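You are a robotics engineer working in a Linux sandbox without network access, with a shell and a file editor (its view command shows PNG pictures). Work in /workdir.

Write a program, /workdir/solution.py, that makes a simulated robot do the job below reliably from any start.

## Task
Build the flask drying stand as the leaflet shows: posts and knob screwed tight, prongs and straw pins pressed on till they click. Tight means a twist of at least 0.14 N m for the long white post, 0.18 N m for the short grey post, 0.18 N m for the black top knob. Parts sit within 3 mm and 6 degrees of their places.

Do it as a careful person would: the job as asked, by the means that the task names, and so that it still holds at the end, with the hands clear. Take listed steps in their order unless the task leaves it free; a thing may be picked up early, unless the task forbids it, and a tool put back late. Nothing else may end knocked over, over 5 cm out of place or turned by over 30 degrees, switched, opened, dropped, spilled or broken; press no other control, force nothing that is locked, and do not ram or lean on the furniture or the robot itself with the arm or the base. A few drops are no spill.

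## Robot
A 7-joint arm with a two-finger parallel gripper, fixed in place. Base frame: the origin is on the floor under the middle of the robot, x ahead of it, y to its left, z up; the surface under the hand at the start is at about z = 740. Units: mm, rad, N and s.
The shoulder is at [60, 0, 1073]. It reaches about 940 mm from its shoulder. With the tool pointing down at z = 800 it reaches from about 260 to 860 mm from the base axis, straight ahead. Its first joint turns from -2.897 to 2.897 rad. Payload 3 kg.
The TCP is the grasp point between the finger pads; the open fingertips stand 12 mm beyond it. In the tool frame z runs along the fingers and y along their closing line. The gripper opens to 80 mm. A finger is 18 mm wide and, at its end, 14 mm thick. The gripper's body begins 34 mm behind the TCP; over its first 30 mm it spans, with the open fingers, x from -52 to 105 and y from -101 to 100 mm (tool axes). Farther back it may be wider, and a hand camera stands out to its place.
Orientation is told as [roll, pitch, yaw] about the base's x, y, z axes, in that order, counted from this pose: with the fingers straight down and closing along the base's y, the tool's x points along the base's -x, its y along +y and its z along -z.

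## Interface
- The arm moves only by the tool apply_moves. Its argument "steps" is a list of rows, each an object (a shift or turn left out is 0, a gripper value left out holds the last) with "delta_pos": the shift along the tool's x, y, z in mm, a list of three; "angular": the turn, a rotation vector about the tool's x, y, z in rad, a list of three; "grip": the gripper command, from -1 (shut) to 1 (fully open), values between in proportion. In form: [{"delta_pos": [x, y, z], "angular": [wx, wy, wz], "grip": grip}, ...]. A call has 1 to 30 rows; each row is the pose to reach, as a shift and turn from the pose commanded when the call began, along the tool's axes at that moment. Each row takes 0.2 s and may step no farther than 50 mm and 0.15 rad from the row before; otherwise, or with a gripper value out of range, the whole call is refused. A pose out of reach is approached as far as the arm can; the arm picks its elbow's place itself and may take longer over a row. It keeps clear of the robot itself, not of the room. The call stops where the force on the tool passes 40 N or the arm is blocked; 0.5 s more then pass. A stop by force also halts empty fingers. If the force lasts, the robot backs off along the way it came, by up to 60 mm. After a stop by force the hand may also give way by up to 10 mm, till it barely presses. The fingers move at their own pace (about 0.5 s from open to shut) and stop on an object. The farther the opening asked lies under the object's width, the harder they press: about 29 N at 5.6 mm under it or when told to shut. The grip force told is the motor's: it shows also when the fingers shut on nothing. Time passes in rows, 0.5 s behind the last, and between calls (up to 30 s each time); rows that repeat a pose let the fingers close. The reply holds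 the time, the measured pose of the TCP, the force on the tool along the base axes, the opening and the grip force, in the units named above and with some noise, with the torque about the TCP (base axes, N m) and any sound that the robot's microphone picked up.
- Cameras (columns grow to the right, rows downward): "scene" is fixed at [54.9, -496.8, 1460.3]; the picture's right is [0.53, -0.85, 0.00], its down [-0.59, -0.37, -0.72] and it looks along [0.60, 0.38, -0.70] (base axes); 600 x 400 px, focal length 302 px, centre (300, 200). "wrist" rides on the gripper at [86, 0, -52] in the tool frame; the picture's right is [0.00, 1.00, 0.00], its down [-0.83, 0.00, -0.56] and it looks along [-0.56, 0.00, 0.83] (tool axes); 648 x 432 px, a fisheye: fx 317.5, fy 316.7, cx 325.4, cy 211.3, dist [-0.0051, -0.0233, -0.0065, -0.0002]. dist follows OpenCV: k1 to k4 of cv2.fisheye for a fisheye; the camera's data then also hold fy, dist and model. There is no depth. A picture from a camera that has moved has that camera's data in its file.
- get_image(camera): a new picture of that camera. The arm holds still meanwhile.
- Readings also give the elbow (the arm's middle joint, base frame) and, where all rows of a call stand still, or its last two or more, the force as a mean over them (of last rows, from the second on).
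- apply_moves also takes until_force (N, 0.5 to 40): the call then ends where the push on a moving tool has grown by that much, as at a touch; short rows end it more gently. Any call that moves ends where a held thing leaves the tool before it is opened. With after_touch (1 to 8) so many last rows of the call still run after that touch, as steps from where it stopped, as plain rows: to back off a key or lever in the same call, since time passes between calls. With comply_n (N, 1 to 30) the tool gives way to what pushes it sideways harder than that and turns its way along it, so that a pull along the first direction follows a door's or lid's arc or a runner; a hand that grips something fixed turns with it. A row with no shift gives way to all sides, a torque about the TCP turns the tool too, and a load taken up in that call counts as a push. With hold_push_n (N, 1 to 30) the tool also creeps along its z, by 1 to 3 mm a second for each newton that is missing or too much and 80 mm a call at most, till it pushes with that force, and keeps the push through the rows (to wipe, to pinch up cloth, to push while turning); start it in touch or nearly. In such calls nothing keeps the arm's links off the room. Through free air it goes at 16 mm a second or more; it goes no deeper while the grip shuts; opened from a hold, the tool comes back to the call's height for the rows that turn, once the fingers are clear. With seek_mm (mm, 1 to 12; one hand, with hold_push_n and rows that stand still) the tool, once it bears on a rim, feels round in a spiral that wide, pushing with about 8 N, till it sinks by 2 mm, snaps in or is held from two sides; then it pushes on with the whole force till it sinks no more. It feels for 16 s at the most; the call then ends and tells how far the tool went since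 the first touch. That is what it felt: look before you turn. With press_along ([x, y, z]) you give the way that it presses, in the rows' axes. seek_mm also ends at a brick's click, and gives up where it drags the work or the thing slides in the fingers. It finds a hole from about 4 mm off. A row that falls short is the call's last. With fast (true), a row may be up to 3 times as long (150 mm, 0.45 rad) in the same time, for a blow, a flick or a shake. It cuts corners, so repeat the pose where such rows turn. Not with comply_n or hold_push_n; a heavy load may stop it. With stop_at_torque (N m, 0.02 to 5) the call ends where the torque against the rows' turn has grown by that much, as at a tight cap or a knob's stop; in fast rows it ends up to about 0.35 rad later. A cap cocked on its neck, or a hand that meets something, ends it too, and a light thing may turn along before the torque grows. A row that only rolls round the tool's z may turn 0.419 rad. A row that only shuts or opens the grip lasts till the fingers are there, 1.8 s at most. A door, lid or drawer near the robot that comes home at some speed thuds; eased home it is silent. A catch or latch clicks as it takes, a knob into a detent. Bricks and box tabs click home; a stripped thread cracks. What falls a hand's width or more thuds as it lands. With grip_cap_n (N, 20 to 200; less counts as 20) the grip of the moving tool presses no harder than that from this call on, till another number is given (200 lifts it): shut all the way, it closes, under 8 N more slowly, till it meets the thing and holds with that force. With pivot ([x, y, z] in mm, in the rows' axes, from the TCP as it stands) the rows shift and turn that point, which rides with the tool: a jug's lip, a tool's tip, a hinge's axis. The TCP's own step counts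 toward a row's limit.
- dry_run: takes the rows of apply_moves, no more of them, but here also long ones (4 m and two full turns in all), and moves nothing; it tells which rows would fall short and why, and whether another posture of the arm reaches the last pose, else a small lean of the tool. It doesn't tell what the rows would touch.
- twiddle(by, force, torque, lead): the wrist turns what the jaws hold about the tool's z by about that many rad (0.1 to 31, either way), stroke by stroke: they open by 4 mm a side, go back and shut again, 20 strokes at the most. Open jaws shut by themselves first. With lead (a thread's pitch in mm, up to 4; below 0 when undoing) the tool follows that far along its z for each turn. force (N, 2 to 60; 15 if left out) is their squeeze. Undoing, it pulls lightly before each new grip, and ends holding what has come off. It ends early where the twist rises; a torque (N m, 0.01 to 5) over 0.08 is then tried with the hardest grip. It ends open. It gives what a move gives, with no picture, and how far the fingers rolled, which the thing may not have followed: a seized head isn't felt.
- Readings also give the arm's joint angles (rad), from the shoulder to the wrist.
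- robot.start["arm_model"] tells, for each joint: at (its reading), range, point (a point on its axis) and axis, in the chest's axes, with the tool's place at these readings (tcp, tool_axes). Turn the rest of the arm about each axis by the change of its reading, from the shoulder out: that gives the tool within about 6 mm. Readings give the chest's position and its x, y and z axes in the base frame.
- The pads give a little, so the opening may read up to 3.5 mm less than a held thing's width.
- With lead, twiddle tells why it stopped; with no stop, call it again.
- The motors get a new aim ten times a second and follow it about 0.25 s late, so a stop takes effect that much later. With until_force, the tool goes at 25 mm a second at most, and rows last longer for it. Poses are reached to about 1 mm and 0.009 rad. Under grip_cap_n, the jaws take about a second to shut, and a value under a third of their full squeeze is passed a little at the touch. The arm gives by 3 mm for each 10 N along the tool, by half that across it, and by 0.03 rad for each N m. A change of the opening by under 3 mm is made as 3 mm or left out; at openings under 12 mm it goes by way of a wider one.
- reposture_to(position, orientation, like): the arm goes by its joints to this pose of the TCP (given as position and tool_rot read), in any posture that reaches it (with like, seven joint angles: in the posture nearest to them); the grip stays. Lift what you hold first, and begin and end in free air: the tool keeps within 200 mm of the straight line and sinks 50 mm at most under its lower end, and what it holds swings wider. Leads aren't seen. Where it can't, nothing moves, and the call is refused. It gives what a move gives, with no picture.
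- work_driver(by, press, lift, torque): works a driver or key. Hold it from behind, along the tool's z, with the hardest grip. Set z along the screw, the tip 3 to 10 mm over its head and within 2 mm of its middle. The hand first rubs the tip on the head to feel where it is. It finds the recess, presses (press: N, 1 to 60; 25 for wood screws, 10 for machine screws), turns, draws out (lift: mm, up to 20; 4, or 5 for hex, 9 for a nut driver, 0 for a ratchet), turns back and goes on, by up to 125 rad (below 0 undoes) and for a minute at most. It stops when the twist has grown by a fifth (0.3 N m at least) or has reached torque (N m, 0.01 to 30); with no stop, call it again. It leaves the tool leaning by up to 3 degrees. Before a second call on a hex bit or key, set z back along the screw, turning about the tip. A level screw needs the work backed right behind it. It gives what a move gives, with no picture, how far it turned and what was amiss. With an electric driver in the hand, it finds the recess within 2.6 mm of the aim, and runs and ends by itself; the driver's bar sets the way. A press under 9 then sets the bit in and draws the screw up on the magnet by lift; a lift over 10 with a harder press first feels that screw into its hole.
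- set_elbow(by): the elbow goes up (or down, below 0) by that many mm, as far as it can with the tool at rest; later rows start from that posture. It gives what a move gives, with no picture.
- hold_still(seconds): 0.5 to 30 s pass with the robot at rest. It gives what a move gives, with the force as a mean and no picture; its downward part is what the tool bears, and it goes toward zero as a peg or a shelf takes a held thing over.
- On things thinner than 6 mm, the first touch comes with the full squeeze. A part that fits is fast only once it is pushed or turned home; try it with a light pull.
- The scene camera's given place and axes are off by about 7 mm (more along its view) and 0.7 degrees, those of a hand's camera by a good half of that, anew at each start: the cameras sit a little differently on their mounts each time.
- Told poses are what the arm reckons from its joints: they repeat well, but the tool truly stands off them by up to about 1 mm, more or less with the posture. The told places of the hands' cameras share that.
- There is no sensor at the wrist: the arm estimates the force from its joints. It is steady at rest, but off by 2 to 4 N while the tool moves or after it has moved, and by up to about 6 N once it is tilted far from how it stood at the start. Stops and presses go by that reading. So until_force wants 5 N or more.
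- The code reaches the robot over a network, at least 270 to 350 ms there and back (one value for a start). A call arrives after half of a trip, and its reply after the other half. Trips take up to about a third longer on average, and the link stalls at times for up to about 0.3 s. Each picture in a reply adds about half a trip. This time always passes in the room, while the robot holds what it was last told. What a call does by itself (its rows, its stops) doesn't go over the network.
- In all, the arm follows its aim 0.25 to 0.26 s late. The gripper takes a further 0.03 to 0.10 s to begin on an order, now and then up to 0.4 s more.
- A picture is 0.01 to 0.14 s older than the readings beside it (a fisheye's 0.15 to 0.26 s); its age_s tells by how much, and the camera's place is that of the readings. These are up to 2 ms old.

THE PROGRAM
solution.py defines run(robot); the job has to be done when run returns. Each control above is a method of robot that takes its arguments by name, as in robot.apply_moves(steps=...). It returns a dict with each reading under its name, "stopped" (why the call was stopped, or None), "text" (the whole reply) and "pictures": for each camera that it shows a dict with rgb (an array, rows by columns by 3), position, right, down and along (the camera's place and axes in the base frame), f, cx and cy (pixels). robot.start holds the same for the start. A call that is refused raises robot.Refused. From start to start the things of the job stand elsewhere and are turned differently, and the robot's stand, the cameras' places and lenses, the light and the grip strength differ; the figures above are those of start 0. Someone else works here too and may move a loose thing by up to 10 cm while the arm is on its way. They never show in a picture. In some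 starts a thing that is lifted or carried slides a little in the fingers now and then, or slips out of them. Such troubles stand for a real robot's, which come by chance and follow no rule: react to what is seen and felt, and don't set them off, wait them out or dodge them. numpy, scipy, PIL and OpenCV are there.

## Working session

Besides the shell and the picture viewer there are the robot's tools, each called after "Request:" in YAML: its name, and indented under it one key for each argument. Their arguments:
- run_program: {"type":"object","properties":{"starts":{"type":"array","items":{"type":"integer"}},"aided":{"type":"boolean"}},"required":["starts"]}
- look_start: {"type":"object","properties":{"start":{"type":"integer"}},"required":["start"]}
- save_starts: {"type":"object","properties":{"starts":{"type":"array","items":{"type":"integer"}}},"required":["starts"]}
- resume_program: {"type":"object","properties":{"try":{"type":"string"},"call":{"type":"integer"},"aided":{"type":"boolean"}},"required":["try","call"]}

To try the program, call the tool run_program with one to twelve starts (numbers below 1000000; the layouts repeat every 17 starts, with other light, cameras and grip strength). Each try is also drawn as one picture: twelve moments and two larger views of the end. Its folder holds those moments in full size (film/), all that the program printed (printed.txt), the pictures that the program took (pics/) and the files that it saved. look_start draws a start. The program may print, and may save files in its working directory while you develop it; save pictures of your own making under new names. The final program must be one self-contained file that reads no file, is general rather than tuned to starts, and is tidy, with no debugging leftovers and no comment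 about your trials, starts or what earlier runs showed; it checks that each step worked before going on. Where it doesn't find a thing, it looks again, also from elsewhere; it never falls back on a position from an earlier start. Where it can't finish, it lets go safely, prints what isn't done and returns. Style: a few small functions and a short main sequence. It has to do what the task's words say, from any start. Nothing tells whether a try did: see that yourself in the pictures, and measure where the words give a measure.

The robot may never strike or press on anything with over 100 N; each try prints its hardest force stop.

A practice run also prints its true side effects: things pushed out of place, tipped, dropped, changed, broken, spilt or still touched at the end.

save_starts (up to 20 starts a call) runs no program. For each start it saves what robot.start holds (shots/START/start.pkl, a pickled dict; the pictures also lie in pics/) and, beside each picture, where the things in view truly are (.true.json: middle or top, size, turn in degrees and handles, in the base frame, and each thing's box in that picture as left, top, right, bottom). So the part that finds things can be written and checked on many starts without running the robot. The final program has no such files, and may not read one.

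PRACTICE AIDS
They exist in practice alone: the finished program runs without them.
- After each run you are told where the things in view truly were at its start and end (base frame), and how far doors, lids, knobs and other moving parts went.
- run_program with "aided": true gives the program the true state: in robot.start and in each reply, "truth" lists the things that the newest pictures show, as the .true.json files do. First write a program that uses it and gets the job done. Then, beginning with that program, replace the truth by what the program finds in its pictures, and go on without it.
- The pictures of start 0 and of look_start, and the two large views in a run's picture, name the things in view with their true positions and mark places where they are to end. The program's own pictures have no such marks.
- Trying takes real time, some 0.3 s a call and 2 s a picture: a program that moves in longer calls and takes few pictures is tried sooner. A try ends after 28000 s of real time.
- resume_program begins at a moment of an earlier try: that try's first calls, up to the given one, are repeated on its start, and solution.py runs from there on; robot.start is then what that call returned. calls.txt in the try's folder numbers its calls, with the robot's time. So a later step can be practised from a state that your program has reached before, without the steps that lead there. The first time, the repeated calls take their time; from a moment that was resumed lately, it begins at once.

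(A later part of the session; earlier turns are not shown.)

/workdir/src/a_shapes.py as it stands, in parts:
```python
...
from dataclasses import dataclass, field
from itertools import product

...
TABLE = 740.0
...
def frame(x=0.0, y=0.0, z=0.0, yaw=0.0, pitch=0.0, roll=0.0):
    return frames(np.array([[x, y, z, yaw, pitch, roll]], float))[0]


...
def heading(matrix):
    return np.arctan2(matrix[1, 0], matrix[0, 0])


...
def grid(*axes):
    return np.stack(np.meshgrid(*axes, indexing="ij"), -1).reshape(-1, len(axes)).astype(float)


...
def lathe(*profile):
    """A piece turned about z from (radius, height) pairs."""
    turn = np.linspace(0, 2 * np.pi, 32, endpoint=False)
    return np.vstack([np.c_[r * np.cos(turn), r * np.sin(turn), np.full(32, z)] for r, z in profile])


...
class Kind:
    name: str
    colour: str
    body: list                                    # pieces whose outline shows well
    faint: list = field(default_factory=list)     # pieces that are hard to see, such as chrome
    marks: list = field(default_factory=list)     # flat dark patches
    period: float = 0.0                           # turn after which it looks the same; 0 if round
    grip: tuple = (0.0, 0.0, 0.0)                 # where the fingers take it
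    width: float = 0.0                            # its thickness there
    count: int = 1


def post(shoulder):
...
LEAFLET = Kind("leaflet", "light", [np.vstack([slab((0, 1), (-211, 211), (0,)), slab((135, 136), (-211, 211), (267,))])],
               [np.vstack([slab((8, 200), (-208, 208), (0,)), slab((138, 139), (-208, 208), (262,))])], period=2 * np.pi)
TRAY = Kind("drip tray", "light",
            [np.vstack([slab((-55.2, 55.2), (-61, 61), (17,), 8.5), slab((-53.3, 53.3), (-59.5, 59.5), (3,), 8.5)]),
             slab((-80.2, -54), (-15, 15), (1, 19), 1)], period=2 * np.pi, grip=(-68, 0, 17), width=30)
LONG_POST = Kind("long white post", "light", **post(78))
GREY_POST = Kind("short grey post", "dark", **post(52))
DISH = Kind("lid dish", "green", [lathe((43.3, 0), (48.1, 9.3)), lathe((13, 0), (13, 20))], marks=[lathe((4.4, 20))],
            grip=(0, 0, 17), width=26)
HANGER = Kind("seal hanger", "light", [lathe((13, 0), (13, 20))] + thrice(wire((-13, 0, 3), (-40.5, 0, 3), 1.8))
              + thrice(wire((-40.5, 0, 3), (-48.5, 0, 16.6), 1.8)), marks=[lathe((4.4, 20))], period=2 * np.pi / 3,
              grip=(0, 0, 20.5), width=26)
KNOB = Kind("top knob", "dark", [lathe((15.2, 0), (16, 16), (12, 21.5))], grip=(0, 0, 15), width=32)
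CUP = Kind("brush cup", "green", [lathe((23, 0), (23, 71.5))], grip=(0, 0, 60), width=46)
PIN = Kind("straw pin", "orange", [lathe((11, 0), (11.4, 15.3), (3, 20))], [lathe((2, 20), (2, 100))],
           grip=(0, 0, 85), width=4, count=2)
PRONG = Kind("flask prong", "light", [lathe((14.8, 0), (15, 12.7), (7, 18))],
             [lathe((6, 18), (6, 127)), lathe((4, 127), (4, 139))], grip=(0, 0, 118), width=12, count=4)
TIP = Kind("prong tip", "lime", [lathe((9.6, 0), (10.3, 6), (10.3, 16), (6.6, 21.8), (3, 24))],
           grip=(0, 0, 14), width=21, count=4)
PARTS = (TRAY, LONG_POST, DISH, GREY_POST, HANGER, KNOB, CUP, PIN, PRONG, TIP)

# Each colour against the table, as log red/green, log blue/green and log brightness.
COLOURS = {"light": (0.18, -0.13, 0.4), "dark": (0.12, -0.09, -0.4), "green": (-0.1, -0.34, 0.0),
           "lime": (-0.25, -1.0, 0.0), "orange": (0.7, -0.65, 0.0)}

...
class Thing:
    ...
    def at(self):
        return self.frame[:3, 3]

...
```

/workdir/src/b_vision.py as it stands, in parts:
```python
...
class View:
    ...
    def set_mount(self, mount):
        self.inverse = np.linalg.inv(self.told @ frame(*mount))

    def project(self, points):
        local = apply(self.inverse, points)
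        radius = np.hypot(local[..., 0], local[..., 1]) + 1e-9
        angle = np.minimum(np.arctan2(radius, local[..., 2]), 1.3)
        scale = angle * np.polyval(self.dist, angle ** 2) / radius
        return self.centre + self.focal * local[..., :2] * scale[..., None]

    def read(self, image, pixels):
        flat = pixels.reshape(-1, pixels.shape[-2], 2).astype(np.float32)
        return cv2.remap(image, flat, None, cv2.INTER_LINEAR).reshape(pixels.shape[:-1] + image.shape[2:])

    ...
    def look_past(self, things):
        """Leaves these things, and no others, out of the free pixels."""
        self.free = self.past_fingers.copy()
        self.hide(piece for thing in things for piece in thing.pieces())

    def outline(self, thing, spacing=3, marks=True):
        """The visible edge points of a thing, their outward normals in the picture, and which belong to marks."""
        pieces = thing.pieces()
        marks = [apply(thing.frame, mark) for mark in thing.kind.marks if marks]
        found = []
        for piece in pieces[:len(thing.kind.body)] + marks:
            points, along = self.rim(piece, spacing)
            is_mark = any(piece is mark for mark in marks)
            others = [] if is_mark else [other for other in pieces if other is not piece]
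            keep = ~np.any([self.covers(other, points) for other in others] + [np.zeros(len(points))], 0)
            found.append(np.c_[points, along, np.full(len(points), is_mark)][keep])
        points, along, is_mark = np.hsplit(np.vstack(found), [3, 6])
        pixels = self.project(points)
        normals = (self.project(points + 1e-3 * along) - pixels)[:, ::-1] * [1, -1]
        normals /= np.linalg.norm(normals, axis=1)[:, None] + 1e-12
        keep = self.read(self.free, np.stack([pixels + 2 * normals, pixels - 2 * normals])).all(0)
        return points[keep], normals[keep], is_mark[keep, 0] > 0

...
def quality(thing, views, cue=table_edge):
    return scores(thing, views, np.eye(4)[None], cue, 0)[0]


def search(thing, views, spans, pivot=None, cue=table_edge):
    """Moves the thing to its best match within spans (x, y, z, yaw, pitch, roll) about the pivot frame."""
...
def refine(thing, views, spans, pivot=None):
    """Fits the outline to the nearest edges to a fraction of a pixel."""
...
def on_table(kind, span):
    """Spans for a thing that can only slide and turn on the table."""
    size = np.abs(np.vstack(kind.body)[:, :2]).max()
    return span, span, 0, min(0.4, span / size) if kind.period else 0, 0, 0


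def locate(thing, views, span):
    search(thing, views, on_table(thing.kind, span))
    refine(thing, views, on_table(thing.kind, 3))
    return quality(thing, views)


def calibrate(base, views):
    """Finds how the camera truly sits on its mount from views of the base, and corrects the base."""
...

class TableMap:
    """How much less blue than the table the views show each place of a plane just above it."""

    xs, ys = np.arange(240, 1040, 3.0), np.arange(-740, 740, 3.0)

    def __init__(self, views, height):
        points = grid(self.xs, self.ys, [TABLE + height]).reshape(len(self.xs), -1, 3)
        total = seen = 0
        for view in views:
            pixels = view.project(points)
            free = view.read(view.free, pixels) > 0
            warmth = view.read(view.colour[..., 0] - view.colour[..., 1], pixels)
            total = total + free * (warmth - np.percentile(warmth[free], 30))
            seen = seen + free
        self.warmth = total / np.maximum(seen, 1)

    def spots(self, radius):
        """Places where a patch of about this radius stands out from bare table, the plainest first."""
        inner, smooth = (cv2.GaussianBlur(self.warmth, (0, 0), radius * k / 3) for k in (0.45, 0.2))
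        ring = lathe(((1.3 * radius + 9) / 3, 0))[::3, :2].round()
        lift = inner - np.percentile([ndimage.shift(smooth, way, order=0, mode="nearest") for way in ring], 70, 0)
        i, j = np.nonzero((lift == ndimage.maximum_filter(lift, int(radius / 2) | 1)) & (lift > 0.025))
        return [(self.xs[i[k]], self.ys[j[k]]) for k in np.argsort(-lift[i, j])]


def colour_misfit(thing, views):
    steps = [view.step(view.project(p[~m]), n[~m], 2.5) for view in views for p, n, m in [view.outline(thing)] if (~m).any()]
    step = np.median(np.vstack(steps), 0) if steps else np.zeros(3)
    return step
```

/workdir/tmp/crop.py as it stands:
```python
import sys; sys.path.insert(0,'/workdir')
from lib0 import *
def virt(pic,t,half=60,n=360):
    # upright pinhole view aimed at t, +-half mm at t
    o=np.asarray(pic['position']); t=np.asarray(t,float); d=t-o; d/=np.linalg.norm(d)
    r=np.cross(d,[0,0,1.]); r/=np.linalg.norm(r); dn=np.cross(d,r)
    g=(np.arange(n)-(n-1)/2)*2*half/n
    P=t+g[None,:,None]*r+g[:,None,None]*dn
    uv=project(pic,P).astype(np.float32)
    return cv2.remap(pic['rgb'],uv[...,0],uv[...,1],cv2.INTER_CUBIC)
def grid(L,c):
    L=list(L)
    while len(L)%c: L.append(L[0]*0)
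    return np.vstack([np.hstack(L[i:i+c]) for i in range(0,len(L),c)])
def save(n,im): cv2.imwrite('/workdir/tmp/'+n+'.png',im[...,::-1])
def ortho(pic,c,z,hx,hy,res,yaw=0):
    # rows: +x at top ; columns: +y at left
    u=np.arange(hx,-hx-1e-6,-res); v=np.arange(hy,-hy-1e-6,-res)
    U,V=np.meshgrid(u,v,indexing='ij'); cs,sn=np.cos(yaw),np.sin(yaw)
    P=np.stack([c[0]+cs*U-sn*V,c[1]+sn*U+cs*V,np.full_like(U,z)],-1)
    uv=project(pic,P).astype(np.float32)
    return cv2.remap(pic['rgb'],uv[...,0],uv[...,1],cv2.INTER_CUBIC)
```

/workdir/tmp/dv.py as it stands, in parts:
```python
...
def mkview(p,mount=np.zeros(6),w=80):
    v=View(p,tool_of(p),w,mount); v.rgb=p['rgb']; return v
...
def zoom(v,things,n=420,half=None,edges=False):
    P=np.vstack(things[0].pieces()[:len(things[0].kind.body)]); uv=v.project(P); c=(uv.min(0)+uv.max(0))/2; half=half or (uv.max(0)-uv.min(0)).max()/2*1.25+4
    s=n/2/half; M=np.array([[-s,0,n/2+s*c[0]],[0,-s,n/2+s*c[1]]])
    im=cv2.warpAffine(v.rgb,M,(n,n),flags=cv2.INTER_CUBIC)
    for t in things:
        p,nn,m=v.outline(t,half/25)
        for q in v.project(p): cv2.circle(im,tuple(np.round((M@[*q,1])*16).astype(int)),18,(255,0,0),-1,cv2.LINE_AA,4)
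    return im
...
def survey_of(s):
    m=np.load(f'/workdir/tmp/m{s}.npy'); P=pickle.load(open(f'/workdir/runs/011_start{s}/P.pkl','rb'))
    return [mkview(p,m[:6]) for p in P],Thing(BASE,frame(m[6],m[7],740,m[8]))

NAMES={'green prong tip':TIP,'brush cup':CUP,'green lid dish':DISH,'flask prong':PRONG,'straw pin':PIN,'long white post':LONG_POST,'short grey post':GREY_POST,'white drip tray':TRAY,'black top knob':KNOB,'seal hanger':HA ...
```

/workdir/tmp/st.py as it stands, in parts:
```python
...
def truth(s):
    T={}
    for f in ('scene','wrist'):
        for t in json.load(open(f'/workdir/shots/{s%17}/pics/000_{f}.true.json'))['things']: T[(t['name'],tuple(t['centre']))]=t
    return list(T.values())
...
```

```bash
cd /workdir/tmp && cat > t9.py <<'E'
from dv import *
O=pickle.load(open('det.pkl','rb'))
for k in PARTS:
    print('==',k.name)
    for other in [p.name for p in PARTS]+['-']:
        R=[o for o in O if o[1]==k.name and o[2]==other]
        if not R: continue
        if other==k.name:
            best={}
            for o in R:
                key=(o[0],tuple(np.round(min((t['centre'] for t in truth(o[0])),key=lambda c:np.linalg.norm(np.array(c)[:2]-o[7][:2])))))
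                if key not in best or o[4]>best[key][4]: best[key]=o
            R=list(best.values())
        q=np.array([o[4] for o in R]); a=np.array([o[5] for o in R]); c=np.array([o[6] for o in R])
        if other==k.name or q.max()>0.5: print('   %-18s n=%3d q'%(other,len(R)),np.percentile(q,[0,50,100]),'any',np.percentile(a,[0,50,100]),'col',np.percentile(c[q>0.35] if (q>.35).any() else c,[0,50,100],axis=0).T.ravel(), 'd %.1f'%max(o[3] for o in R) if other==k.name else '')
E
python t9.py
```

```text
== drip tray
   drip tray          n= 12 q [0.68 0.87 0.93] any [0.91 0.96 0.97] col [ 0.12  0.15  0.18 -0.15 -0.13 -0.09  0.32  0.49  0.77] d 13.7
   -                  n=109 q [0.16 0.29 0.7 ] any [0.35 0.51 0.77] col [ 0.01  0.03  0.14 -0.17 -0.06 -0.01 -0.26 -0.01  0.21] 
== long white post
   long white post    n= 12 q [0.77 0.9  0.95] any [0.87 0.95 0.97] col [ 0.15  0.17  0.19 -0.16 -0.13 -0.09  0.44  0.49  0.62] d 3.9
   short grey post    n= 13 q [0.3  0.5  0.67] any [0.63 0.75 0.92] col [ 0.07  0.09  0.12 -0.08 -0.07 -0.04 -0.59 -0.34 -0.2 ] 
   seal hanger        n= 19 q [0.27 0.41 0.51] any [0.5  0.59 0.74] col [ 0.04  0.06  0.13 -0.1  -0.05 -0.03  0.02  0.09  0.25] 
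   straw pin          n= 24 q [0.39 0.45 0.65] any [0.51 0.57 0.82] col [ 0.03  0.07  0.53 -0.24 -0.03 -0.02 -0.19 -0.04 -0.02] 
   flask prong        n= 49 q [0.35 0.48 0.68] any [0.5  0.63 0.77] col [ 0.01  0.09  0.15 -0.12 -0.06 -0.02 -0.04  0.11  0.49] 
   prong tip          n= 48 q [0.16 0.29 0.53] any [0.4  0.5  0.77] col [-0.17 -0.09 -0.01 -0.52 -0.27 -0.01 -0.05 -0.03 -0.01] 
   -                  n=190 q [0.   0.27 0.79] any [0.   0.46 0.89] col [ 0.01  0.07  0.15 -0.2  -0.1  -0.01 -0.74 -0.34  0.17] 
== lid dish
   lid dish           n= 12 q [0.73 0.88 0.93] any [0.86 0.98 0.99] col [-0.1  -0.09 -0.08 -0.35 -0.34 -0.31 -0.    0.06  0.21] d 2.6
== short grey post
   long white post    n= 14 q [0.45 0.81 0.88] any [0.68 0.87 0.93] col [ 0.1   0.16  0.19 -0.16 -0.13 -0.08  0.25  0.47  0.6 ] 
   short grey post    n= 12 q [0.45 0.62 0.81] any [0.78 0.91 0.93] col [ 0.08  0.1   0.12 -0.09 -0.07 -0.06 -0.61 -0.49 -0.37] d 2.7
   seal hanger        n= 21 q [0.21 0.5  0.63] any [0.52 0.68 0.81] col [ 0.06  0.1   0.16 -0.14 -0.08 -0.04  0.04  0.23  0.36] 
   straw pin          n= 24 q [0.51 0.56 0.65] any [0.6  0.65 0.8 ] col [ 0.19  0.32  0.53 -0.35 -0.12 -0.07 -0.2  -0.07 -0.04] 
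   flask prong        n= 49 q [0.42 0.56 0.66] any [0.6  0.69 0.79] col [ 0.06  0.13  0.16 -0.14 -0.1  -0.05  0.02  0.22  0.59] 
   prong tip          n= 48 q [0.22 0.35 0.57] any [0.5  0.58 0.81] col [-0.16 -0.05 -0.03 -0.43 -0.09 -0.05 -0.1  -0.02 -0.  ] 
   -                  n=229 q [-0.02  0.29  0.78] any [0.   0.48 0.88] col [ 0.01  0.07  0.16 -0.22 -0.09 -0.01 -0.85 -0.24  0.18] 
== seal hanger
   seal hanger        n= 12 q [0.62 0.7  0.87] any [0.77 0.84 0.94] col [ 0.08  0.09  0.15 -0.12 -0.07 -0.05  0.14  0.26  0.65] d 14.0
== top knob
   long white post    n= 15 q [0.28 0.67 0.76] any [0.53 0.77 0.8 ] col [ 0.08  0.15  0.18 -0.15 -0.11 -0.07  0.18  0.34  0.44] 
   short grey post    n= 14 q [0.21 0.39 0.57] any [0.58 0.76 0.78] col [ 0.05  0.07  0.1  -0.07 -0.05 -0.04 -0.51 -0.32 -0.26] 
   seal hanger        n= 23 q [0.25 0.74 0.83] any [0.58 0.83 0.89] col [ 0.07  0.14  0.17 -0.14 -0.11 -0.06  0.03  0.41  0.55] 
   straw pin          n= 24 q [0.55 0.64 0.72] any [0.67 0.75 0.81] col [ 0.24  0.33  0.45 -0.22 -0.13 -0.08 -0.2  -0.15 -0.1 ] 
   flask prong        n= 49 q [0.58 0.83 0.9 ] any [0.7  0.89 0.93] col [ 0.1   0.16  0.19 -0.16 -0.12 -0.08  0.15  0.41  0.61] 
   prong tip          n= 48 q [0.34 0.41 0.54] any [0.48 0.62 0.74] col [-0.15 -0.05 -0.02 -0.44 -0.13 -0.05 -0.14 -0.07 -0.03] 
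   -                  n=242 q [0.   0.37 0.69] any [0.   0.53 0.96] col [ 0.01  0.05  0.19 -0.23 -0.07 -0.01 -1.34 -0.04  0.58] 
== brush cup
   brush cup          n= 12 q [0.4  0.64 0.67] any [0.94 0.97 0.98] col [-0.17 -0.12 -0.08 -0.29 -0.27 -0.23 -0.51 -0.2   0.02] d 4.4
   -                  n=163 q [0.   0.27 0.55] any [0.   0.46 0.69] col [ 0.01  0.04  0.2  -0.21 -0.07 -0.01 -0.43 -0.03  0.43] 
== straw pin
   long white post    n= 13 q [0.4  0.6  0.71] any [0.65 0.74 0.8 ] col [ 0.09  0.14  0.16 -0.14 -0.11 -0.07  0.34  0.43  0.49] 
   short grey post    n= 12 q [0.47 0.54 0.67] any [0.73 0.77 0.81] col [ 0.08  0.09  0.11 -0.08 -0.06 -0.04 -0.61 -0.25 -0.09] 
   seal hanger        n= 20 q [0.25 0.58 0.67] any [0.54 0.76 0.83] col [ 0.07  0.11  0.14 -0.12 -0.09 -0.05  0.31  0.44  0.78] 
   straw pin          n= 24 q [0.93 0.95 0.96] any [0.93 0.95 0.96] col [ 0.61  0.79  0.85 -0.79 -0.71 -0.58 -0.35 -0.18  0.05] d 3.9
   flask prong        n= 49 q [0.5  0.61 0.76] any [0.68 0.78 0.86] col [ 0.08  0.13  0.17 -0.14 -0.1  -0.05  0.25  0.49  0.68] 
   prong tip          n= 48 q [0.78 0.89 0.95] any [0.88 0.94 0.96] col [-0.3  -0.26 -0.2  -1.09 -0.96 -0.84 -0.34 -0.01  0.3 ] 
   -                  n=256 q [0.   0.34 0.7 ] any [0.   0.5  0.89] col [ 0.01  0.05  0.14 -0.22 -0.07 -0.01 -0.94 -0.09  0.34] 
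== flask prong
   long white post    n= 14 q [0.35 0.83 0.9 ] any [0.6  0.88 0.93] col [ 0.03  0.16  0.19 -0.16 -0.13 -0.03  0.21  0.49  0.54] 
   short grey post    n= 15 q [0.26 0.5  0.74] any [0.65 0.84 0.88] col [ 0.06  0.09  0.12 -0.08 -0.06 -0.05 -0.68 -0.42 -0.29] 
   seal hanger        n= 19 q [0.14 0.75 0.84] any [0.5  0.86 0.91] col [ 0.04  0.15  0.18 -0.15 -0.11 -0.05  0.17  0.48  0.56] 
   straw pin          n= 24 q [0.68 0.8  0.9 ] any [0.81 0.87 0.92] col [ 0.46  0.58  0.69 -0.55 -0.37 -0.25 -0.35 -0.21 -0.12] 
   flask prong        n= 48 q [0.65 0.88 0.93] any [0.78 0.93 0.95] col [ 0.12  0.17  0.2  -0.17 -0.13 -0.07  0.36  0.56  0.79] d 4.2
   prong tip          n= 48 q [0.36 0.49 0.67] any [0.61 0.74 0.82] col [-0.23 -0.14 -0.05 -0.79 -0.43 -0.13 -0.19 -0.11 -0.05] 
   -                  n=248 q [0.   0.36 0.72] any [0.   0.52 0.95] col [ 0.01  0.06  0.2  -0.26 -0.08 -0.01 -1.28 -0.09  0.43] 
== prong tip
   long white post    n= 13 q [0.34 0.5  0.59] any [0.58 0.68 0.74] col [ 0.04  0.12  0.15 -0.12 -0.09 -0.04  0.11  0.36  0.41] 
   short grey post    n= 12 q [0.32 0.44 0.55] any [0.66 0.72 0.76] col [ 0.06  0.09  0.11 -0.07 -0.05 -0.04 -0.51 -0.17  0.05] 
   seal hanger        n= 19 q [0.43 0.54 0.64] any [0.71 0.77 0.8 ] col [ 0.05  0.1   0.12 -0.11 -0.08 -0.05  0.27  0.4   0.74] 
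   straw pin          n= 24 q [0.93 0.95 0.96] any [0.93 0.95 0.96] col [ 0.57  0.72  0.82 -0.79 -0.72 -0.6  -0.29 -0.1   0.1 ] 
   flask prong        n= 49 q [0.44 0.57 0.69] any [0.64 0.74 0.83] col [ 0.06  0.12  0.16 -0.14 -0.09 -0.05  0.13  0.42  0.57] 
   prong tip          n= 48 q [0.86 0.92 0.95] any [0.88 0.94 0.96] col [-0.29 -0.25 -0.2  -1.15 -1.07 -0.83 -0.11  0.11  0.32] d 4.2
   -                  n=266 q [0.   0.33 0.62] any [0.   0.5  0.88] col [ 0.01  0.06  0.16 -0.21 -0.07 -0.01 -1.01 -0.08  0.49] 
```

```bash
cd /workdir && python - <<'E'
a=open('src/a_shapes.py').read()
a=a.replace("PARTS = (TRAY, LONG_POST, DISH, GREY_POST, HANGER, KNOB, CUP, PIN, PRONG, TIP)","PARTS = (TRAY, DISH, TIP, PIN, LONG_POST, HANGER, PRONG, GREY_POST, KNOB, CUP)    # the easiest to see first")
a=a.replace('''COLOURS = {"light": (0.18, -0.13, 0.4), "dark": (0.12, -0.09, -0.4), "green": (-0.1, -0.34, 0.0),
           "lime": (-0.25, -1.0, 0.0), "orange": (0.7, -0.65, 0.0)}''','''COLOURS = {"light": (0.14, -0.11, 0.4), "dark": (0.11, -0.09, -0.5), "green": (-0.1, -0.3, 0.0),
           "lime": (-0.25, -0.95, 0.0), "orange": (0.7, -0.65, -0.1)}''')
a=a.replace('''    count: int = 1

''','''
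    @cached_property
    def radius(self):
        return np.abs(self.body[0][:, :2]).max()

''')
a=a.replace(", count=2","").replace(", count=4","")
a=a.replace("from itertools","from functools import cached_property\nfrom itertools")
open('src/a_shapes.py','w').write(a)
b=open('src/b_vision.py').read()
i=b.index("class TableMap:")
b=b[:i]+'''class TableMap:
    """How much less blue than the table the views show each place of a plane just above it."""

    xs, ys = np.arange(240, 1040, 3.0), np.arange(-740, 740, 3.0)

    def __init__(self, views, height):
        points = grid(self.xs, self.ys, [TABLE + height]).reshape(len(self.xs), -1, 3)
        self.layers = [(view, view.project(points)) for view in views]

    def warmth(self):
        total = seen = 0
        for view, pixels in self.layers:
            free = view.read(view.free, pixels) > 0
            warmth = view.read(view.colour[..., 0] - view.colour[..., 1], pixels)
            total = total + free * (warmth - np.percentile(warmth[free], 30))
            seen = seen + free
        return (total / np.maximum(seen, 1)).astype(np.float32)

    def spots(self, radius):
        """Places where a patch of about this radius stands out from its surroundings, the plainest first."""
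        warmth = self.warmth()
        inner, smooth = (cv2.GaussianBlur(warmth, (0, 0), radius * k / 3) for k in (0.45, 0.2))
        ring = lathe(((1.3 * radius + 9) / 3, 0))[::3, :2].round()
        lift = inner - np.percentile([ndimage.shift(smooth, way, order=0, mode="nearest") for way in ring], 70, 0)
        i, j = np.nonzero((lift == ndimage.maximum_filter(lift, int(radius / 2) | 1)) & (lift > 0.025))
        return [(self.xs[i[k]], self.ys[j[k]]) for k in np.argsort(-lift[i, j])]


def colour_of(thing, views):
    steps = [view.step(view.project(p[~m]), n[~m], 2.5) for view in views for p, n, m in [view.outline(thing)] if (~m).any()]
    step = np.median(np.vstack(steps), 0) if steps else np.zeros(3)
    return min(COLOURS, key=lambda name: np.linalg.norm((step - COLOURS[name]) * [1, 1, 0.15]))


def likeness(thing, views):
    """How well the views show this very thing here, from 0 to 1."""
    if colour_of(thing, views) != thing.kind.colour or quality(thing, views) < 0.25:
        return 0.0
    return quality(thing, views, any_edge)


def best_guess(guesses, views, span):
    for guess in guesses:
        search(guess, views, on_table(guess.kind, span))
    best = max(guesses, key=lambda guess: quality(guess, views) + quality(guess, views, any_edge))
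    refine(best, views, on_table(best.kind, 3))
    return best


def find_parts(views, known, wanted):
    """Looks all over the table for the wanted kinds, each as often as it is listed."""
    table, found = TableMap(views, 10), []
    for kind in filter(wanted.count, PARTS):
        for view in views:
            view.look_past(known + found)
        yaws = np.arange(0, kind.period or 0.1, 0.55)
        guesses = [best_guess([Thing(kind, frame(*spot, TABLE, yaw)) for yaw in yaws], views, max(0.8 * kind.radius, 16))
                   for spot in table.spots(kind.radius)[:6 if kind.radius > 40 else 14]]
        taken = []
        for match, guess in sorted(((likeness(guess, views), guess) for guess in guesses), key=lambda pair: -pair[0]):
            if match > 0.7 and all(np.linalg.norm(guess.at - other.at) > 20 for other in found + taken):
                taken.append(guess)
            DBG.append((kind.name, round(match, 2), guess.at.round()))
        found += taken[:wanted.count(kind)]
    return found
'''
b=b.replace('''        """The visible edge points of a thing, their outward normals in the picture, and which belong to marks."""
        pieces = thing.pieces()
''','''        """The visible edge points of a thing, their outward normals in the picture, and which belong to marks."""
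        pieces = thing.pieces()
        if not self.read(self.free, self.project(pieces[0])[None]).any():
            return np.zeros((0, 3)), np.zeros((0, 2)), np.zeros(0, bool)
''')
open('src/b_vision.py','w').write(b)
E
cd tmp && echo "DBG=[]" >> dv.py && cat > t7.py <<'E'
from dv import *
import time
W=[TRAY,LONG_POST,DISH,GREY_POST,HANGER,KNOB,CUP]+[PIN]*2+[PRONG]*4+[TIP]*4
for s in eval(sys.argv[1]):
    V,B=survey_of(s); V=V[:6]; t0=time.time(); DBG.clear()
    for v in V: v.look_past([B])
    L=best_guess([Thing(LEAFLET,B.frame@frame(145,y,0)) for y in (-50,0,50)],V,50)
    F=find_parts(V,[B,L],W); T=truth(s)
    d=[min([np.linalg.norm(f.at[:2]-t['centre'][:2]) for t in T if NAMES[t['name']] is f.kind]+[99]) for f in F]
    print(s,len(F),round(time.time()-t0,1),np.round(d).astype(int))
    print('    ',' | '.join('%s %.2f/%.2f'%(k.name[-8:],m[W.count(k)-1],(m+[0])[W.count(k)]) for k in PARTS for m in [list({tuple(np.round(x[2]/15)):x[1] for x in DBG[::-1] if x[0]==k.name}.values())] for m in [sorted(m)[::-1]]))
    pickle.dump([(t.kind.name,t.frame) for t in [B,L]+F],open(f'w{s}.pkl','wb'))
E
python t7.py "range(1,7)" > o1.txt & python t7.py "range(7,13)" > o2.txt; wait; cat o1.txt o2.txt
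```

```text
1 17 22.7 [14  0  1  2  2  1  1  1  2 12  1  1  2  3  1 99  2]
     rip tray 0.96/0.67 | lid dish 0.98/0.00 | rong tip 0.94/0.00 | traw pin 0.94/0.00 | ite post 0.97/0.70 | l hanger 0.90/0.00 | sk prong 0.88/0.83 | rey post 0.91/0.71 | top knob 0.95/0.66 | rush cup 0.97/0.00
2 17 19.3 [11  1  2  1  2  2  2  2  1 13  2  2  2  2  1 99  2]
     rip tray 0.94/0.65 | lid dish 0.98/0.00 | rong tip 0.88/0.00 | traw pin 0.95/0.00 | ite post 0.96/0.77 | l hanger 0.90/0.00 | sk prong 0.91/0.72 | rey post 0.93/0.74 | top knob 0.94/0.69 | rush cup 0.97/0.00
3 17 19.4 [12  0  1  1  1  0  1  1  0 11  1  1  1  2  1 99  0]
     rip tray 0.94/0.00 | lid dish 0.98/0.00 | rong tip 0.93/0.00 | traw pin 0.93/0.00 | ite post 0.96/0.66 | l hanger 0.83/0.00 | sk prong 0.92/0.82 | rey post 0.91/0.80 | top knob 0.96/0.68 | rush cup 0.97/0.00
4 17 19.3 [13  1  1  2  2  2  1  1  2 12  1  2  1  1  1 99  2]
     rip tray 0.95/0.00 | lid dish 0.96/0.00 | rong tip 0.92/0.00 | traw pin 0.94/0.00 | ite post 0.91/0.72 | l hanger 0.84/0.00 | sk prong 0.91/0.88 | rey post 0.87/0.80 | top knob 0.94/0.68 | rush cup 0.97/0.00
5 17 20.8 [12  1  1  1  1  1  1  2  1 12  1  1  1  1  2 99  1]
     rip tray 0.97/0.00 | lid dish 0.96/0.00 | rong tip 0.89/0.00 | traw pin 0.94/0.00 | ite post 0.94/0.71 | l hanger 0.80/0.52 | sk prong 0.91/0.00 | rey post 0.92/0.74 | top knob 0.95/0.70 | rush cup 0.96/0.00
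6 17 15.4 [12  2  2  1  1  1  2  2  3 12  2  3  2  2  3 99  1]
     rip tray 0.97/0.00 | lid dish 0.95/0.00 | rong tip 0.93/0.00 | traw pin 0.94/0.00 | ite post 0.95/0.68 | l hanger 0.86/0.00 | sk prong 0.92/0.55 | rey post 0.86/0.68 | top knob 0.95/0.65 | rush cup 0.97/0.00
7 17 24.6 [11  1  1  2  1  1  2  2  1 13  2  1  1  1  1 99  1]
     rip tray 0.97/0.00 | lid dish 0.99/0.00 | rong tip 0.92/0.00 | traw pin 0.96/0.00 | ite post 0.92/0.67 | l hanger 0.94/0.00 | sk prong 0.93/0.00 | rey post 0.92/0.71 | top knob 0.93/0.65 | rush cup 0.98/0.00
8 17 18.8 [13  2  2  2  2  2  2  2  2 14  2  1  2  2  2 99  1]
     rip tray 0.95/0.00 | lid dish 0.98/0.00 | rong tip 0.91/0.00 | traw pin 0.95/0.00 | ite post 0.94/0.64 | l hanger 0.80/0.00 | sk prong 0.91/0.80 | rey post 0.91/0.74 | top knob 0.95/0.72 | rush cup 0.97/0.00
9 17 18.8 [13  3  4  3  2  4  4  4  4 13  3  4  1  3  2 99  4]
     rip tray 0.91/0.00 | lid dish 0.86/0.00 | rong tip 0.93/0.00 | traw pin 0.95/0.00 | ite post 0.87/0.66 | l hanger 0.77/0.00 | sk prong 0.78/0.77 | rey post 0.78/0.70 | top knob 0.90/0.64 | rush cup 0.94/0.00
10 16 19.6 [13  1  2  2  2  2  2  2  1 12  2  2  2  2  2 99]
     rip tray 0.96/0.58 | lid dish 0.97/0.00 | rong tip 0.93/0.00 | traw pin 0.94/0.00 | ite post 0.94/0.77 | l hanger 0.83/0.56 | sk prong 0.88/0.66 | rey post 0.89/0.72 | top knob 0.96/0.67 | rush cup 0.00/0.00
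11 17 17.2 [12  1  0  1  1  1  1  0  1 13  2  1  1  1  1 99  1]
     rip tray 0.95/0.00 | lid dish 0.98/0.00 | rong tip 0.94/0.00 | traw pin 0.93/0.00 | ite post 0.96/0.66 | l hanger 0.89/0.00 | sk prong 0.91/0.82 | rey post 0.91/0.82 | top knob 0.95/0.65 | rush cup 0.97/0.00
12 17 17.5 [12  0  1  1  1  1  1  0  1 12  1  0  1  1  1 99  1]
     rip tray 0.97/0.68 | lid dish 0.99/0.00 | rong tip 0.93/0.00 | traw pin 0.95/0.00 | ite post 0.95/0.74 | l hanger 0.91/0.00 | sk prong 0.93/0.84 | rey post 0.91/0.88 | top knob 0.94/0.76 | rush cup 0.94/0.00
```

```bash
cd /workdir/tmp && cat > t9.py <<'E'
from dv import *
K={k.name:k for k in PARTS+(BASE,LEAFLET)}
for s in range(1,13):
    W=[Thing(K[n],f) for n,f in pickle.load(open(f'w{s}.pkl','rb'))]; T=truth(s)
    e=np.array([min([f.at[:2]-t['centre'][:2] for t in T if NAMES[t['name']] is f.kind],key=np.linalg.norm) for f in W if f.kind in (TIP,PIN,PRONG,DISH,LONG_POST,GREY_POST)])
    print(s,e.mean(0),e.std(0),np.load(f'm{s}.npy')*[1,1,1,1000,1000,1000,1,1,1000])
V,B=survey_of(9)
A=[zoom(v,[B],n=600) for v in V[6:]+V[4:5]]
V,B=survey_of(10); W=[Thing(K[n],f) for n,f in pickle.load(open(f'w10.pkl','rb'))]
c=[t for t in truth(10) if 'cup' in t['name']][0]; c=Thing(CUP,frame(*c['centre'][:2],740)); print(c.at)
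for v in V: v.look_past(W)
print(locate(c,V[:6],16),likeness(c,V[:6]),colour_of(c,V[:6]),TableMap(V[:6],10).spots(23)[:20])
A.append(zoom(V[3],[c],n=600))
save('a',tile(A,3))
E
python t9.py
```

```text
1 [-0.15  1.14] [0.76 0.64] [ -1.63   1.51  -0.54   9.15   5.9    5.39 724.6   80.68   4.61]
2 [-1.56  0.56] [0.42 0.34] [ -1.55  -4.86   1.92  -8.37   0.82   1.74 723.83  80.63   1.84]
3 [-0.13  0.75] [0.32 0.52] [ -2.5   -1.11  -3.29  -0.3   -0.69  -0.22 725.13 -19.05  -1.72]
4 [-0.23 -0.9 ] [0.84 0.75] [  3.17   4.05   4.47   6.95  -1.87   6.79 725.06 -20.03  -5.08]
5 [ 0.58 -0.53] [0.56 0.52] [  -3.53    0.94    3.45    2.18   -5.1    -5.85  725.27 -119.79   -3.04]
6 [-0.28 -1.4 ] [0.94 1.16] [ -4.47   4.1   -1.32   6.51  -7.15  -0.24 774.95 -70.74  -4.68]
7 [-0.44 -1.02] [0.46 0.34] [   0.09    1.41    3.41    2.77   -0.41    1.15  724.63 -120.43    1.53]
8 [-1.69 -0.98] [0.35 0.35] [  0.69  -0.03  -1.41  -7.07  -5.85   7.12 724.56  79.54  -0.86]
9 [ 0.07 -1.82] [2.12 1.62] [  -0.24    2.37    4.01   10.     -3.12    0.03  725.15 -119.82  -12.79]
10 [-1.73 -0.22] [0.43 0.33] [   0.25   -1.69   -6.47    0.45    3.06   -0.49  773.88 -219.49    1.17]
11 [ 0.83 -0.05] [0.42 0.22] [ -2.9   -1.44   5.97   2.9   -1.93  10.83 726.26 -18.7   -1.73]
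12 [0.01 0.64] [0.57 0.48] [ -3.7    2.73  -2.23   4.22   1.06  -4.75 724.42  80.59   4.01]
[856. -24. 740.]
0.6488145142290238 0.962715843731073 green [(np.float64(264.0), np.float64(-506.0)), (np.float64(255.0), np.float64(-275.0)), (np.float64(465.0), np.float64(523.0)), (np.float64(261.0), np.float64(250.0)), (np.float64(264.0), np.float64(214.0)), (np.float64(465.0), np.float64(436.0)), (np.float64(459.0), np.float64(454.0)), (np.float64(249.0), np.float64(-299.0)), (np.float64(255.0), np.float64(184.0)), (np.float64(714.0), np.float64(520.0)), (np.float64(744.0), np.float64(520.0)), (np.float64(768.0), np.float64(1.0)), (np.float64(510.0), np.float64(514.0)), (np.float64(264.0), np.float64(-194.0)), (np.float64(609.0), np.float64(517.0)), (np.float64(657.0), np.float64(520.0)), (np.float64(678.0), np.float64(505.0)), (np.float64(807.0), np.float64(49.0)), (np.float64(858.0), np.float64(-32.0)), (np.float64(867.0), np.float64(502.0))]
```

View /workdir/tmp/a.png

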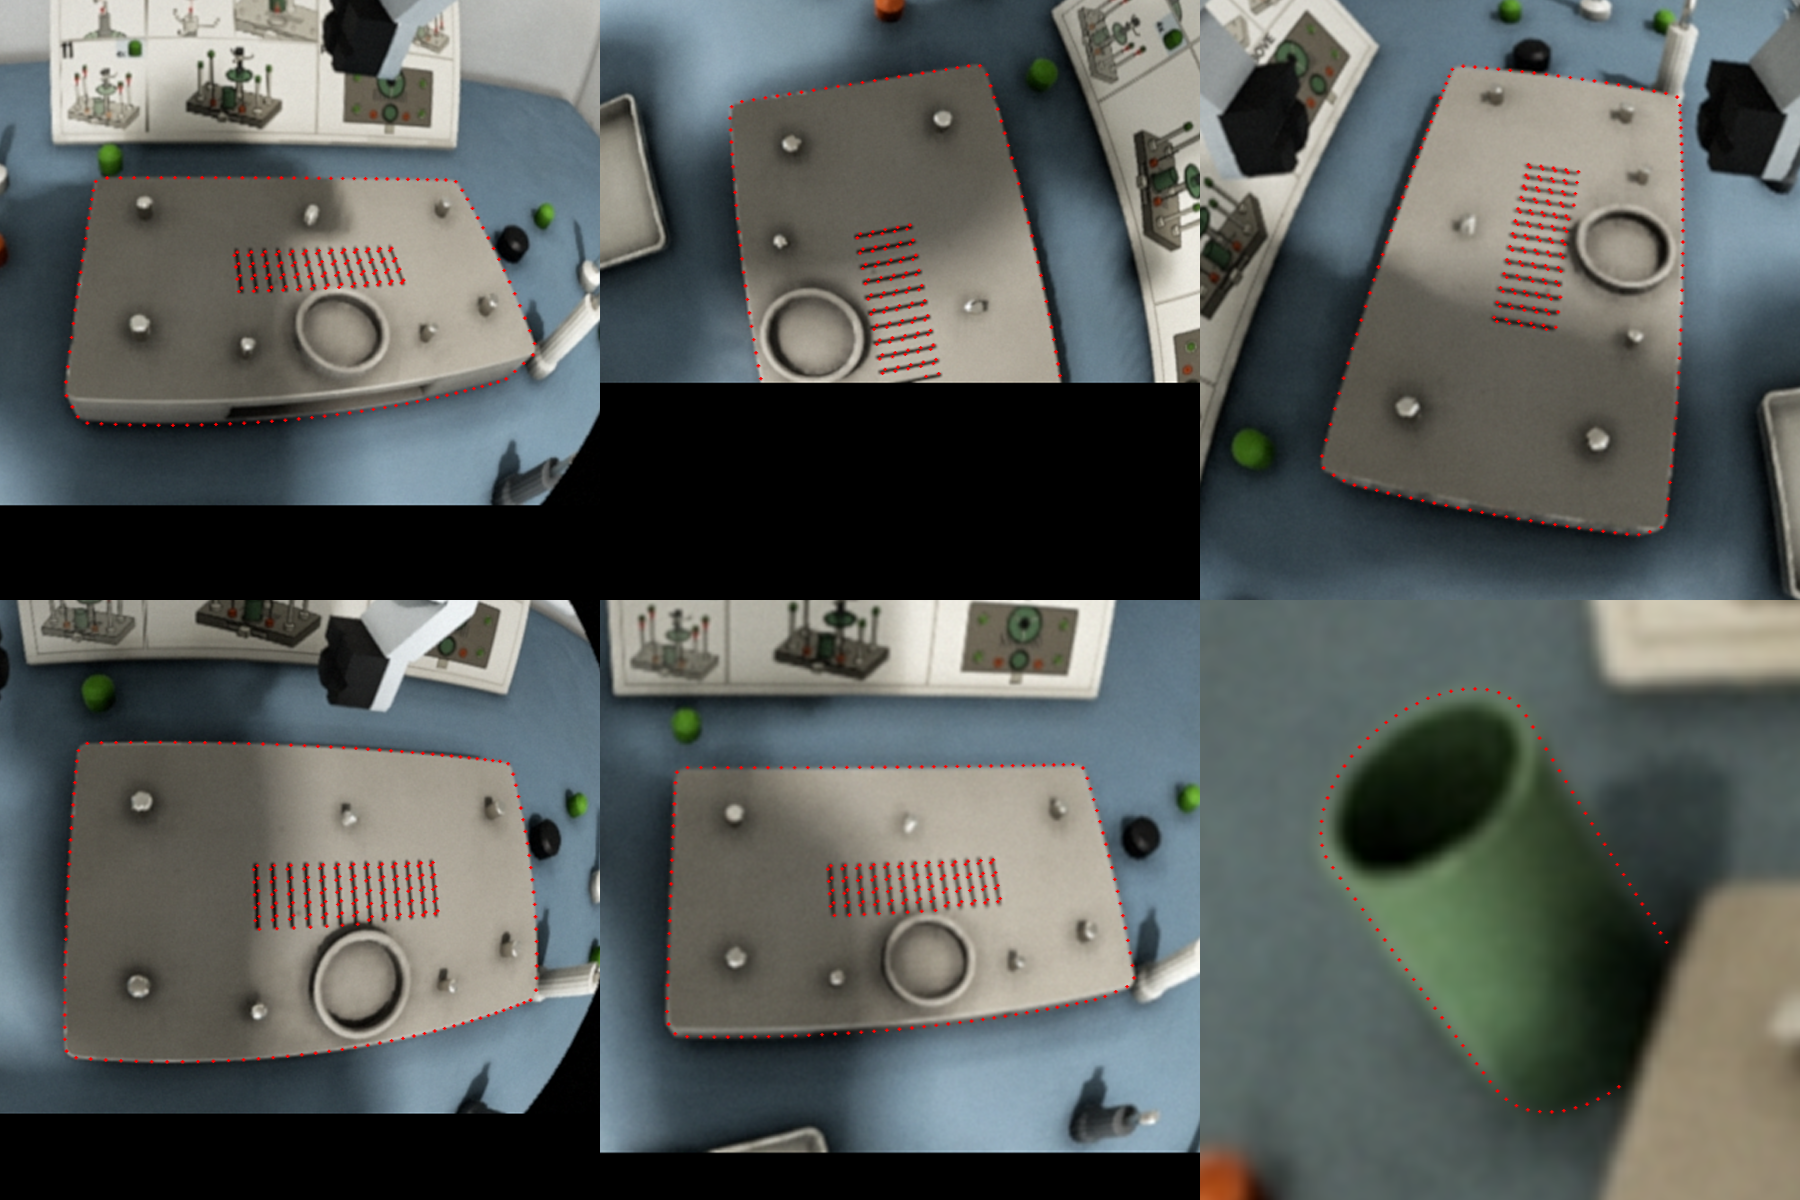

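```bash
cd /workdir && python - <<'E'
b=open('src/b_vision.py').read()
b=b.replace('''        self.layers = [(view, view.project(points)) for view in views]
''','''        self.layers = [(view, view.project(points)) for view in views]
        warmth = self.warmth()
        areas = ndimage.label(ndimage.binary_opening((warmth < 0.15) & (warmth != 0), iterations=4))[0]
        bare = np.argwhere(areas == 1 + np.bincount(areas.ravel())[1:].argmax())[:, ::-1].astype(np.int32)
        self.inland = 3 * ndimage.distance_transform_edt(cv2.fillConvexPoly(0 * warmth, cv2.convexHull(bare), 1))
''').replace("& (lift > 0.025))","& (lift > 0.025) & (self.inland > 20))")
open('src/b_vision.py','w').write(b)
E
cd tmp && cat > t1.py <<'E'
from dv import *
import time
K={k.name:k for k in PARTS+(BASE,LEAFLET)}
for s in range(1,13):
  for sel in ([6,7,8,9,4],range(10),[6,7,8,9,3,4,5]):
    P=pickle.load(open(f'../runs/011_start{s}/P.pkl','rb')); V=[mkview(p) for p in P]; t=time.time()
    sp=TableMap(V[:6],38).spots(140); B=best_guess([Thing(BASE,frame(*p,740)) for p in sp][:3],V[:6],60)
    m=calibrate(B,[V[i] for i in sel]); dt=time.time()-t
    W=[Thing(K[n],f) for n,f in pickle.load(open(f'w{s}.pkl','rb'))]; T=truth(s)
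    for v in V: v.set_mount(m); v.look_past(W[:2])
    W=[f for f in W if f.kind in (TIP,PIN,PRONG,DISH,LONG_POST,GREY_POST)]
    for f in W: refine(f,V[:6],on_table(f.kind,3))
    e=np.array([min([f.at[:2]-t['centre'][:2] for t in T if NAMES[t['name']] is f.kind],key=np.linalg.norm) for f in W])
    print(s,len(sel),e.mean(0),e.std(0),m*[1,1,1,1000,1000,1000],B.at[:2],round(1000*heading(B.frame),1),round(dt,1))
    if len(sel)==10: np.save(f'm{s}.npy',np.r_[m,B.at[:2],heading(B.frame)])
E
python t1.py
```

```text
1 5 [-0.14  1.09] [0.76 0.62] [-1.62  1.49 -0.54  9.14  5.89  5.34] [724.59  80.68] 4.6 2.2
1 10 [-0.07  0.57] [0.26 0.69] [-1.11  1.48 -0.67 12.74  3.37  5.24] [725.03  80.72] 0.3 2.1
1 7 [-0.04  0.52] [0.28 0.78] [-1.03  1.49 -0.68 13.11  3.02  5.24] [725.06  80.73] -0.2 1.8
2 5 [-1.56  0.6 ] [0.42 0.36] [-1.58 -4.84  1.92 -8.52  0.94  1.77] [723.82  80.63] 2.1 2.4
2 10 [-1.56  0.34] [0.35 0.32] [-1.29 -4.83  1.87 -8.01 -0.16  1.79] [723.91  80.64] 1.1 2.6
2 7 [-1.5  0.3] [0.33 0.29] [-1.27 -4.94  1.83 -7.74 -0.29  1.39] [723.92  80.66] 0.8 2.8
3 5 [-0.13  0.75] [0.31 0.54] [-2.5  -1.11 -3.28 -0.33 -0.7  -0.24] [725.13 -19.05] -1.7 3.2
3 10 [-0.08  0.88] [0.26 0.53] [-2.59 -1.22 -3.33 -1.15 -0.22 -0.62] [725.14 -19.06] -0.7 2.5
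3 7 [-0.09  0.84] [0.28 0.54] [-2.59 -1.18 -3.32 -0.69 -0.3  -0.49] [725.13 -19.06] -1.2 3.1
4 5 [-0.19 -0.86] [0.79 0.74] [ 3.14  4.01  4.47  6.4  -1.65  6.68] [725.06 -20.03] -4.4 2.7
4 10 [-0.14 -0.44] [0.21 0.36] [2.89 4.01 4.52 1.81 0.22 6.77] [725.06 -20.04] 0.4 3.3
4 7 [-0.13 -0.54] [0.26 0.41] [ 3.    3.99  4.51  2.42 -0.36  6.66] [725.05 -20.04] -0.3 2.7
5 5 [ 0.57 -0.52] [0.57 0.55] [-3.53  0.96  3.45  2.13 -5.08 -5.79] [ 725.29 -119.79] -3.0 1.6
5 10 [ 0.65 -0.03] [0.4  0.36] [-4.07  1.41  3.34 -0.88 -2.42 -4.37] [ 725.71 -119.82] 1.1 2.0
5 7 [ 0.7  -0.03] [0.41 0.36] [-4.07  1.25  3.31 -0.73 -2.48 -4.92] [ 725.68 -119.83] 0.8 1.9
6 5 [-0.22 -1.44] [0.95 1.14] [-4.47  4.1  -1.31  6.53 -7.19 -0.26] [774.95 -70.74] -4.7 1.7
6 10 [-0.01 -0.69] [0.37 1.01] [-5.13  3.66 -1.61  2.7  -3.91 -2.02] [775.18 -70.58] -0.2 2.2
6 7 [-0.13 -0.86] [0.49 1.03] [-5.03  3.91 -1.57  3.86 -4.55 -1.15] [775.12 -70.63] -1.3 2.6
7 5 [-0.42 -1.01] [0.5  0.37] [ 0.06  1.43  3.41  2.45 -0.27  1.21] [ 724.66 -120.44] 1.8 2.2
7 10 [-0.67 -1.06] [0.36 0.31] [ 0.05  1.78  3.47  4.09 -0.45  2.42] [ 724.54 -120.41] 0.3 2.5
7 7 [-0.59 -1.15] [0.34 0.32] [ 0.13  1.54  3.41  4.41 -0.81  1.57] [ 724.47 -120.42] -0.2 2.0
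8 5 [-1.69 -0.96] [0.34 0.37] [ 0.67 -0.02 -1.4  -7.44 -5.7   7.16] [724.52  79.54] -0.4 2.9
8 10 [-1.23 -0.64] [0.29 0.36] [ 0.36 -1.19 -1.48 -7.61 -4.31  3.16] [724.33  79.58] 0.5 3.1
8 7 [-1.42 -0.75] [0.28 0.35] [ 0.41 -0.76 -1.41 -7.31 -4.65  4.66] [724.41  79.55] -0.1 2.5
9 5 [ 0.14 -1.73] [2.1  1.68] [-0.25  2.39  4.01  9.77 -3.05  0.11] [ 725.17 -119.82] -12.6 2.2
9 10 [ 0.99 -0.12] [0.43 0.55] [-1.45  2.21  3.77 -0.57  3.38 -0.56] [ 726.35 -119.93] -0.6 2.8
9 7 [ 0.79 -0.19] [0.49 0.56] [-1.33  2.48  3.84  0.09  2.9   0.36] [ 726.28 -119.89] -1.3 2.5
10 5 [-1.7  -0.18] [0.47 0.29] [ 0.22 -1.68 -6.48  0.3   3.19 -0.47] [ 773.91 -219.49] 1.3 1.7
10 10 [-1.73 -0.18] [0.43 0.29] [ 0.03 -1.78 -6.73  1.66  3.59 -1.  ] [ 773.69 -219.67] 0.3 2.2
10 7 [-1.84 -0.41] [0.41 0.29] [ 0.27 -1.83 -6.7   2.37  2.65 -1.08] [ 773.49 -219.72] -0.6 2.2
11 5 [ 0.79 -0.05] [0.4  0.22] [-2.91 -1.44  5.97  2.84 -1.88 10.83] [726.26 -18.7 ] -1.6 2.0
11 10 [1.12 0.59] [0.66 0.37] [-3.32 -1.74  5.82 -0.74  0.38  9.61] [726.27 -18.71] 2.6 2.5
11 7 [0.96 0.44] [0.57 0.31] [-3.21 -1.5   5.88  0.05 -0.21 10.51] [726.26 -18.71] 1.6 2.1
12 5 [0.03 0.6 ] [0.58 0.48] [-3.7   2.72 -2.24  4.21  1.08 -4.76] [724.41  80.59] 4.0 2.2
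12 10 [-0.2   0.49] [0.4  0.33] [-3.69  3.12 -2.05  6.22  0.65 -3.28] [724.68  80.54] 1.7 2.3
12 7 [-0.02  0.32] [0.37 0.26] [-3.52  2.79 -2.17  7.04 -0.12 -4.4 ] [724.73  80.58] 0.9 2.3
```

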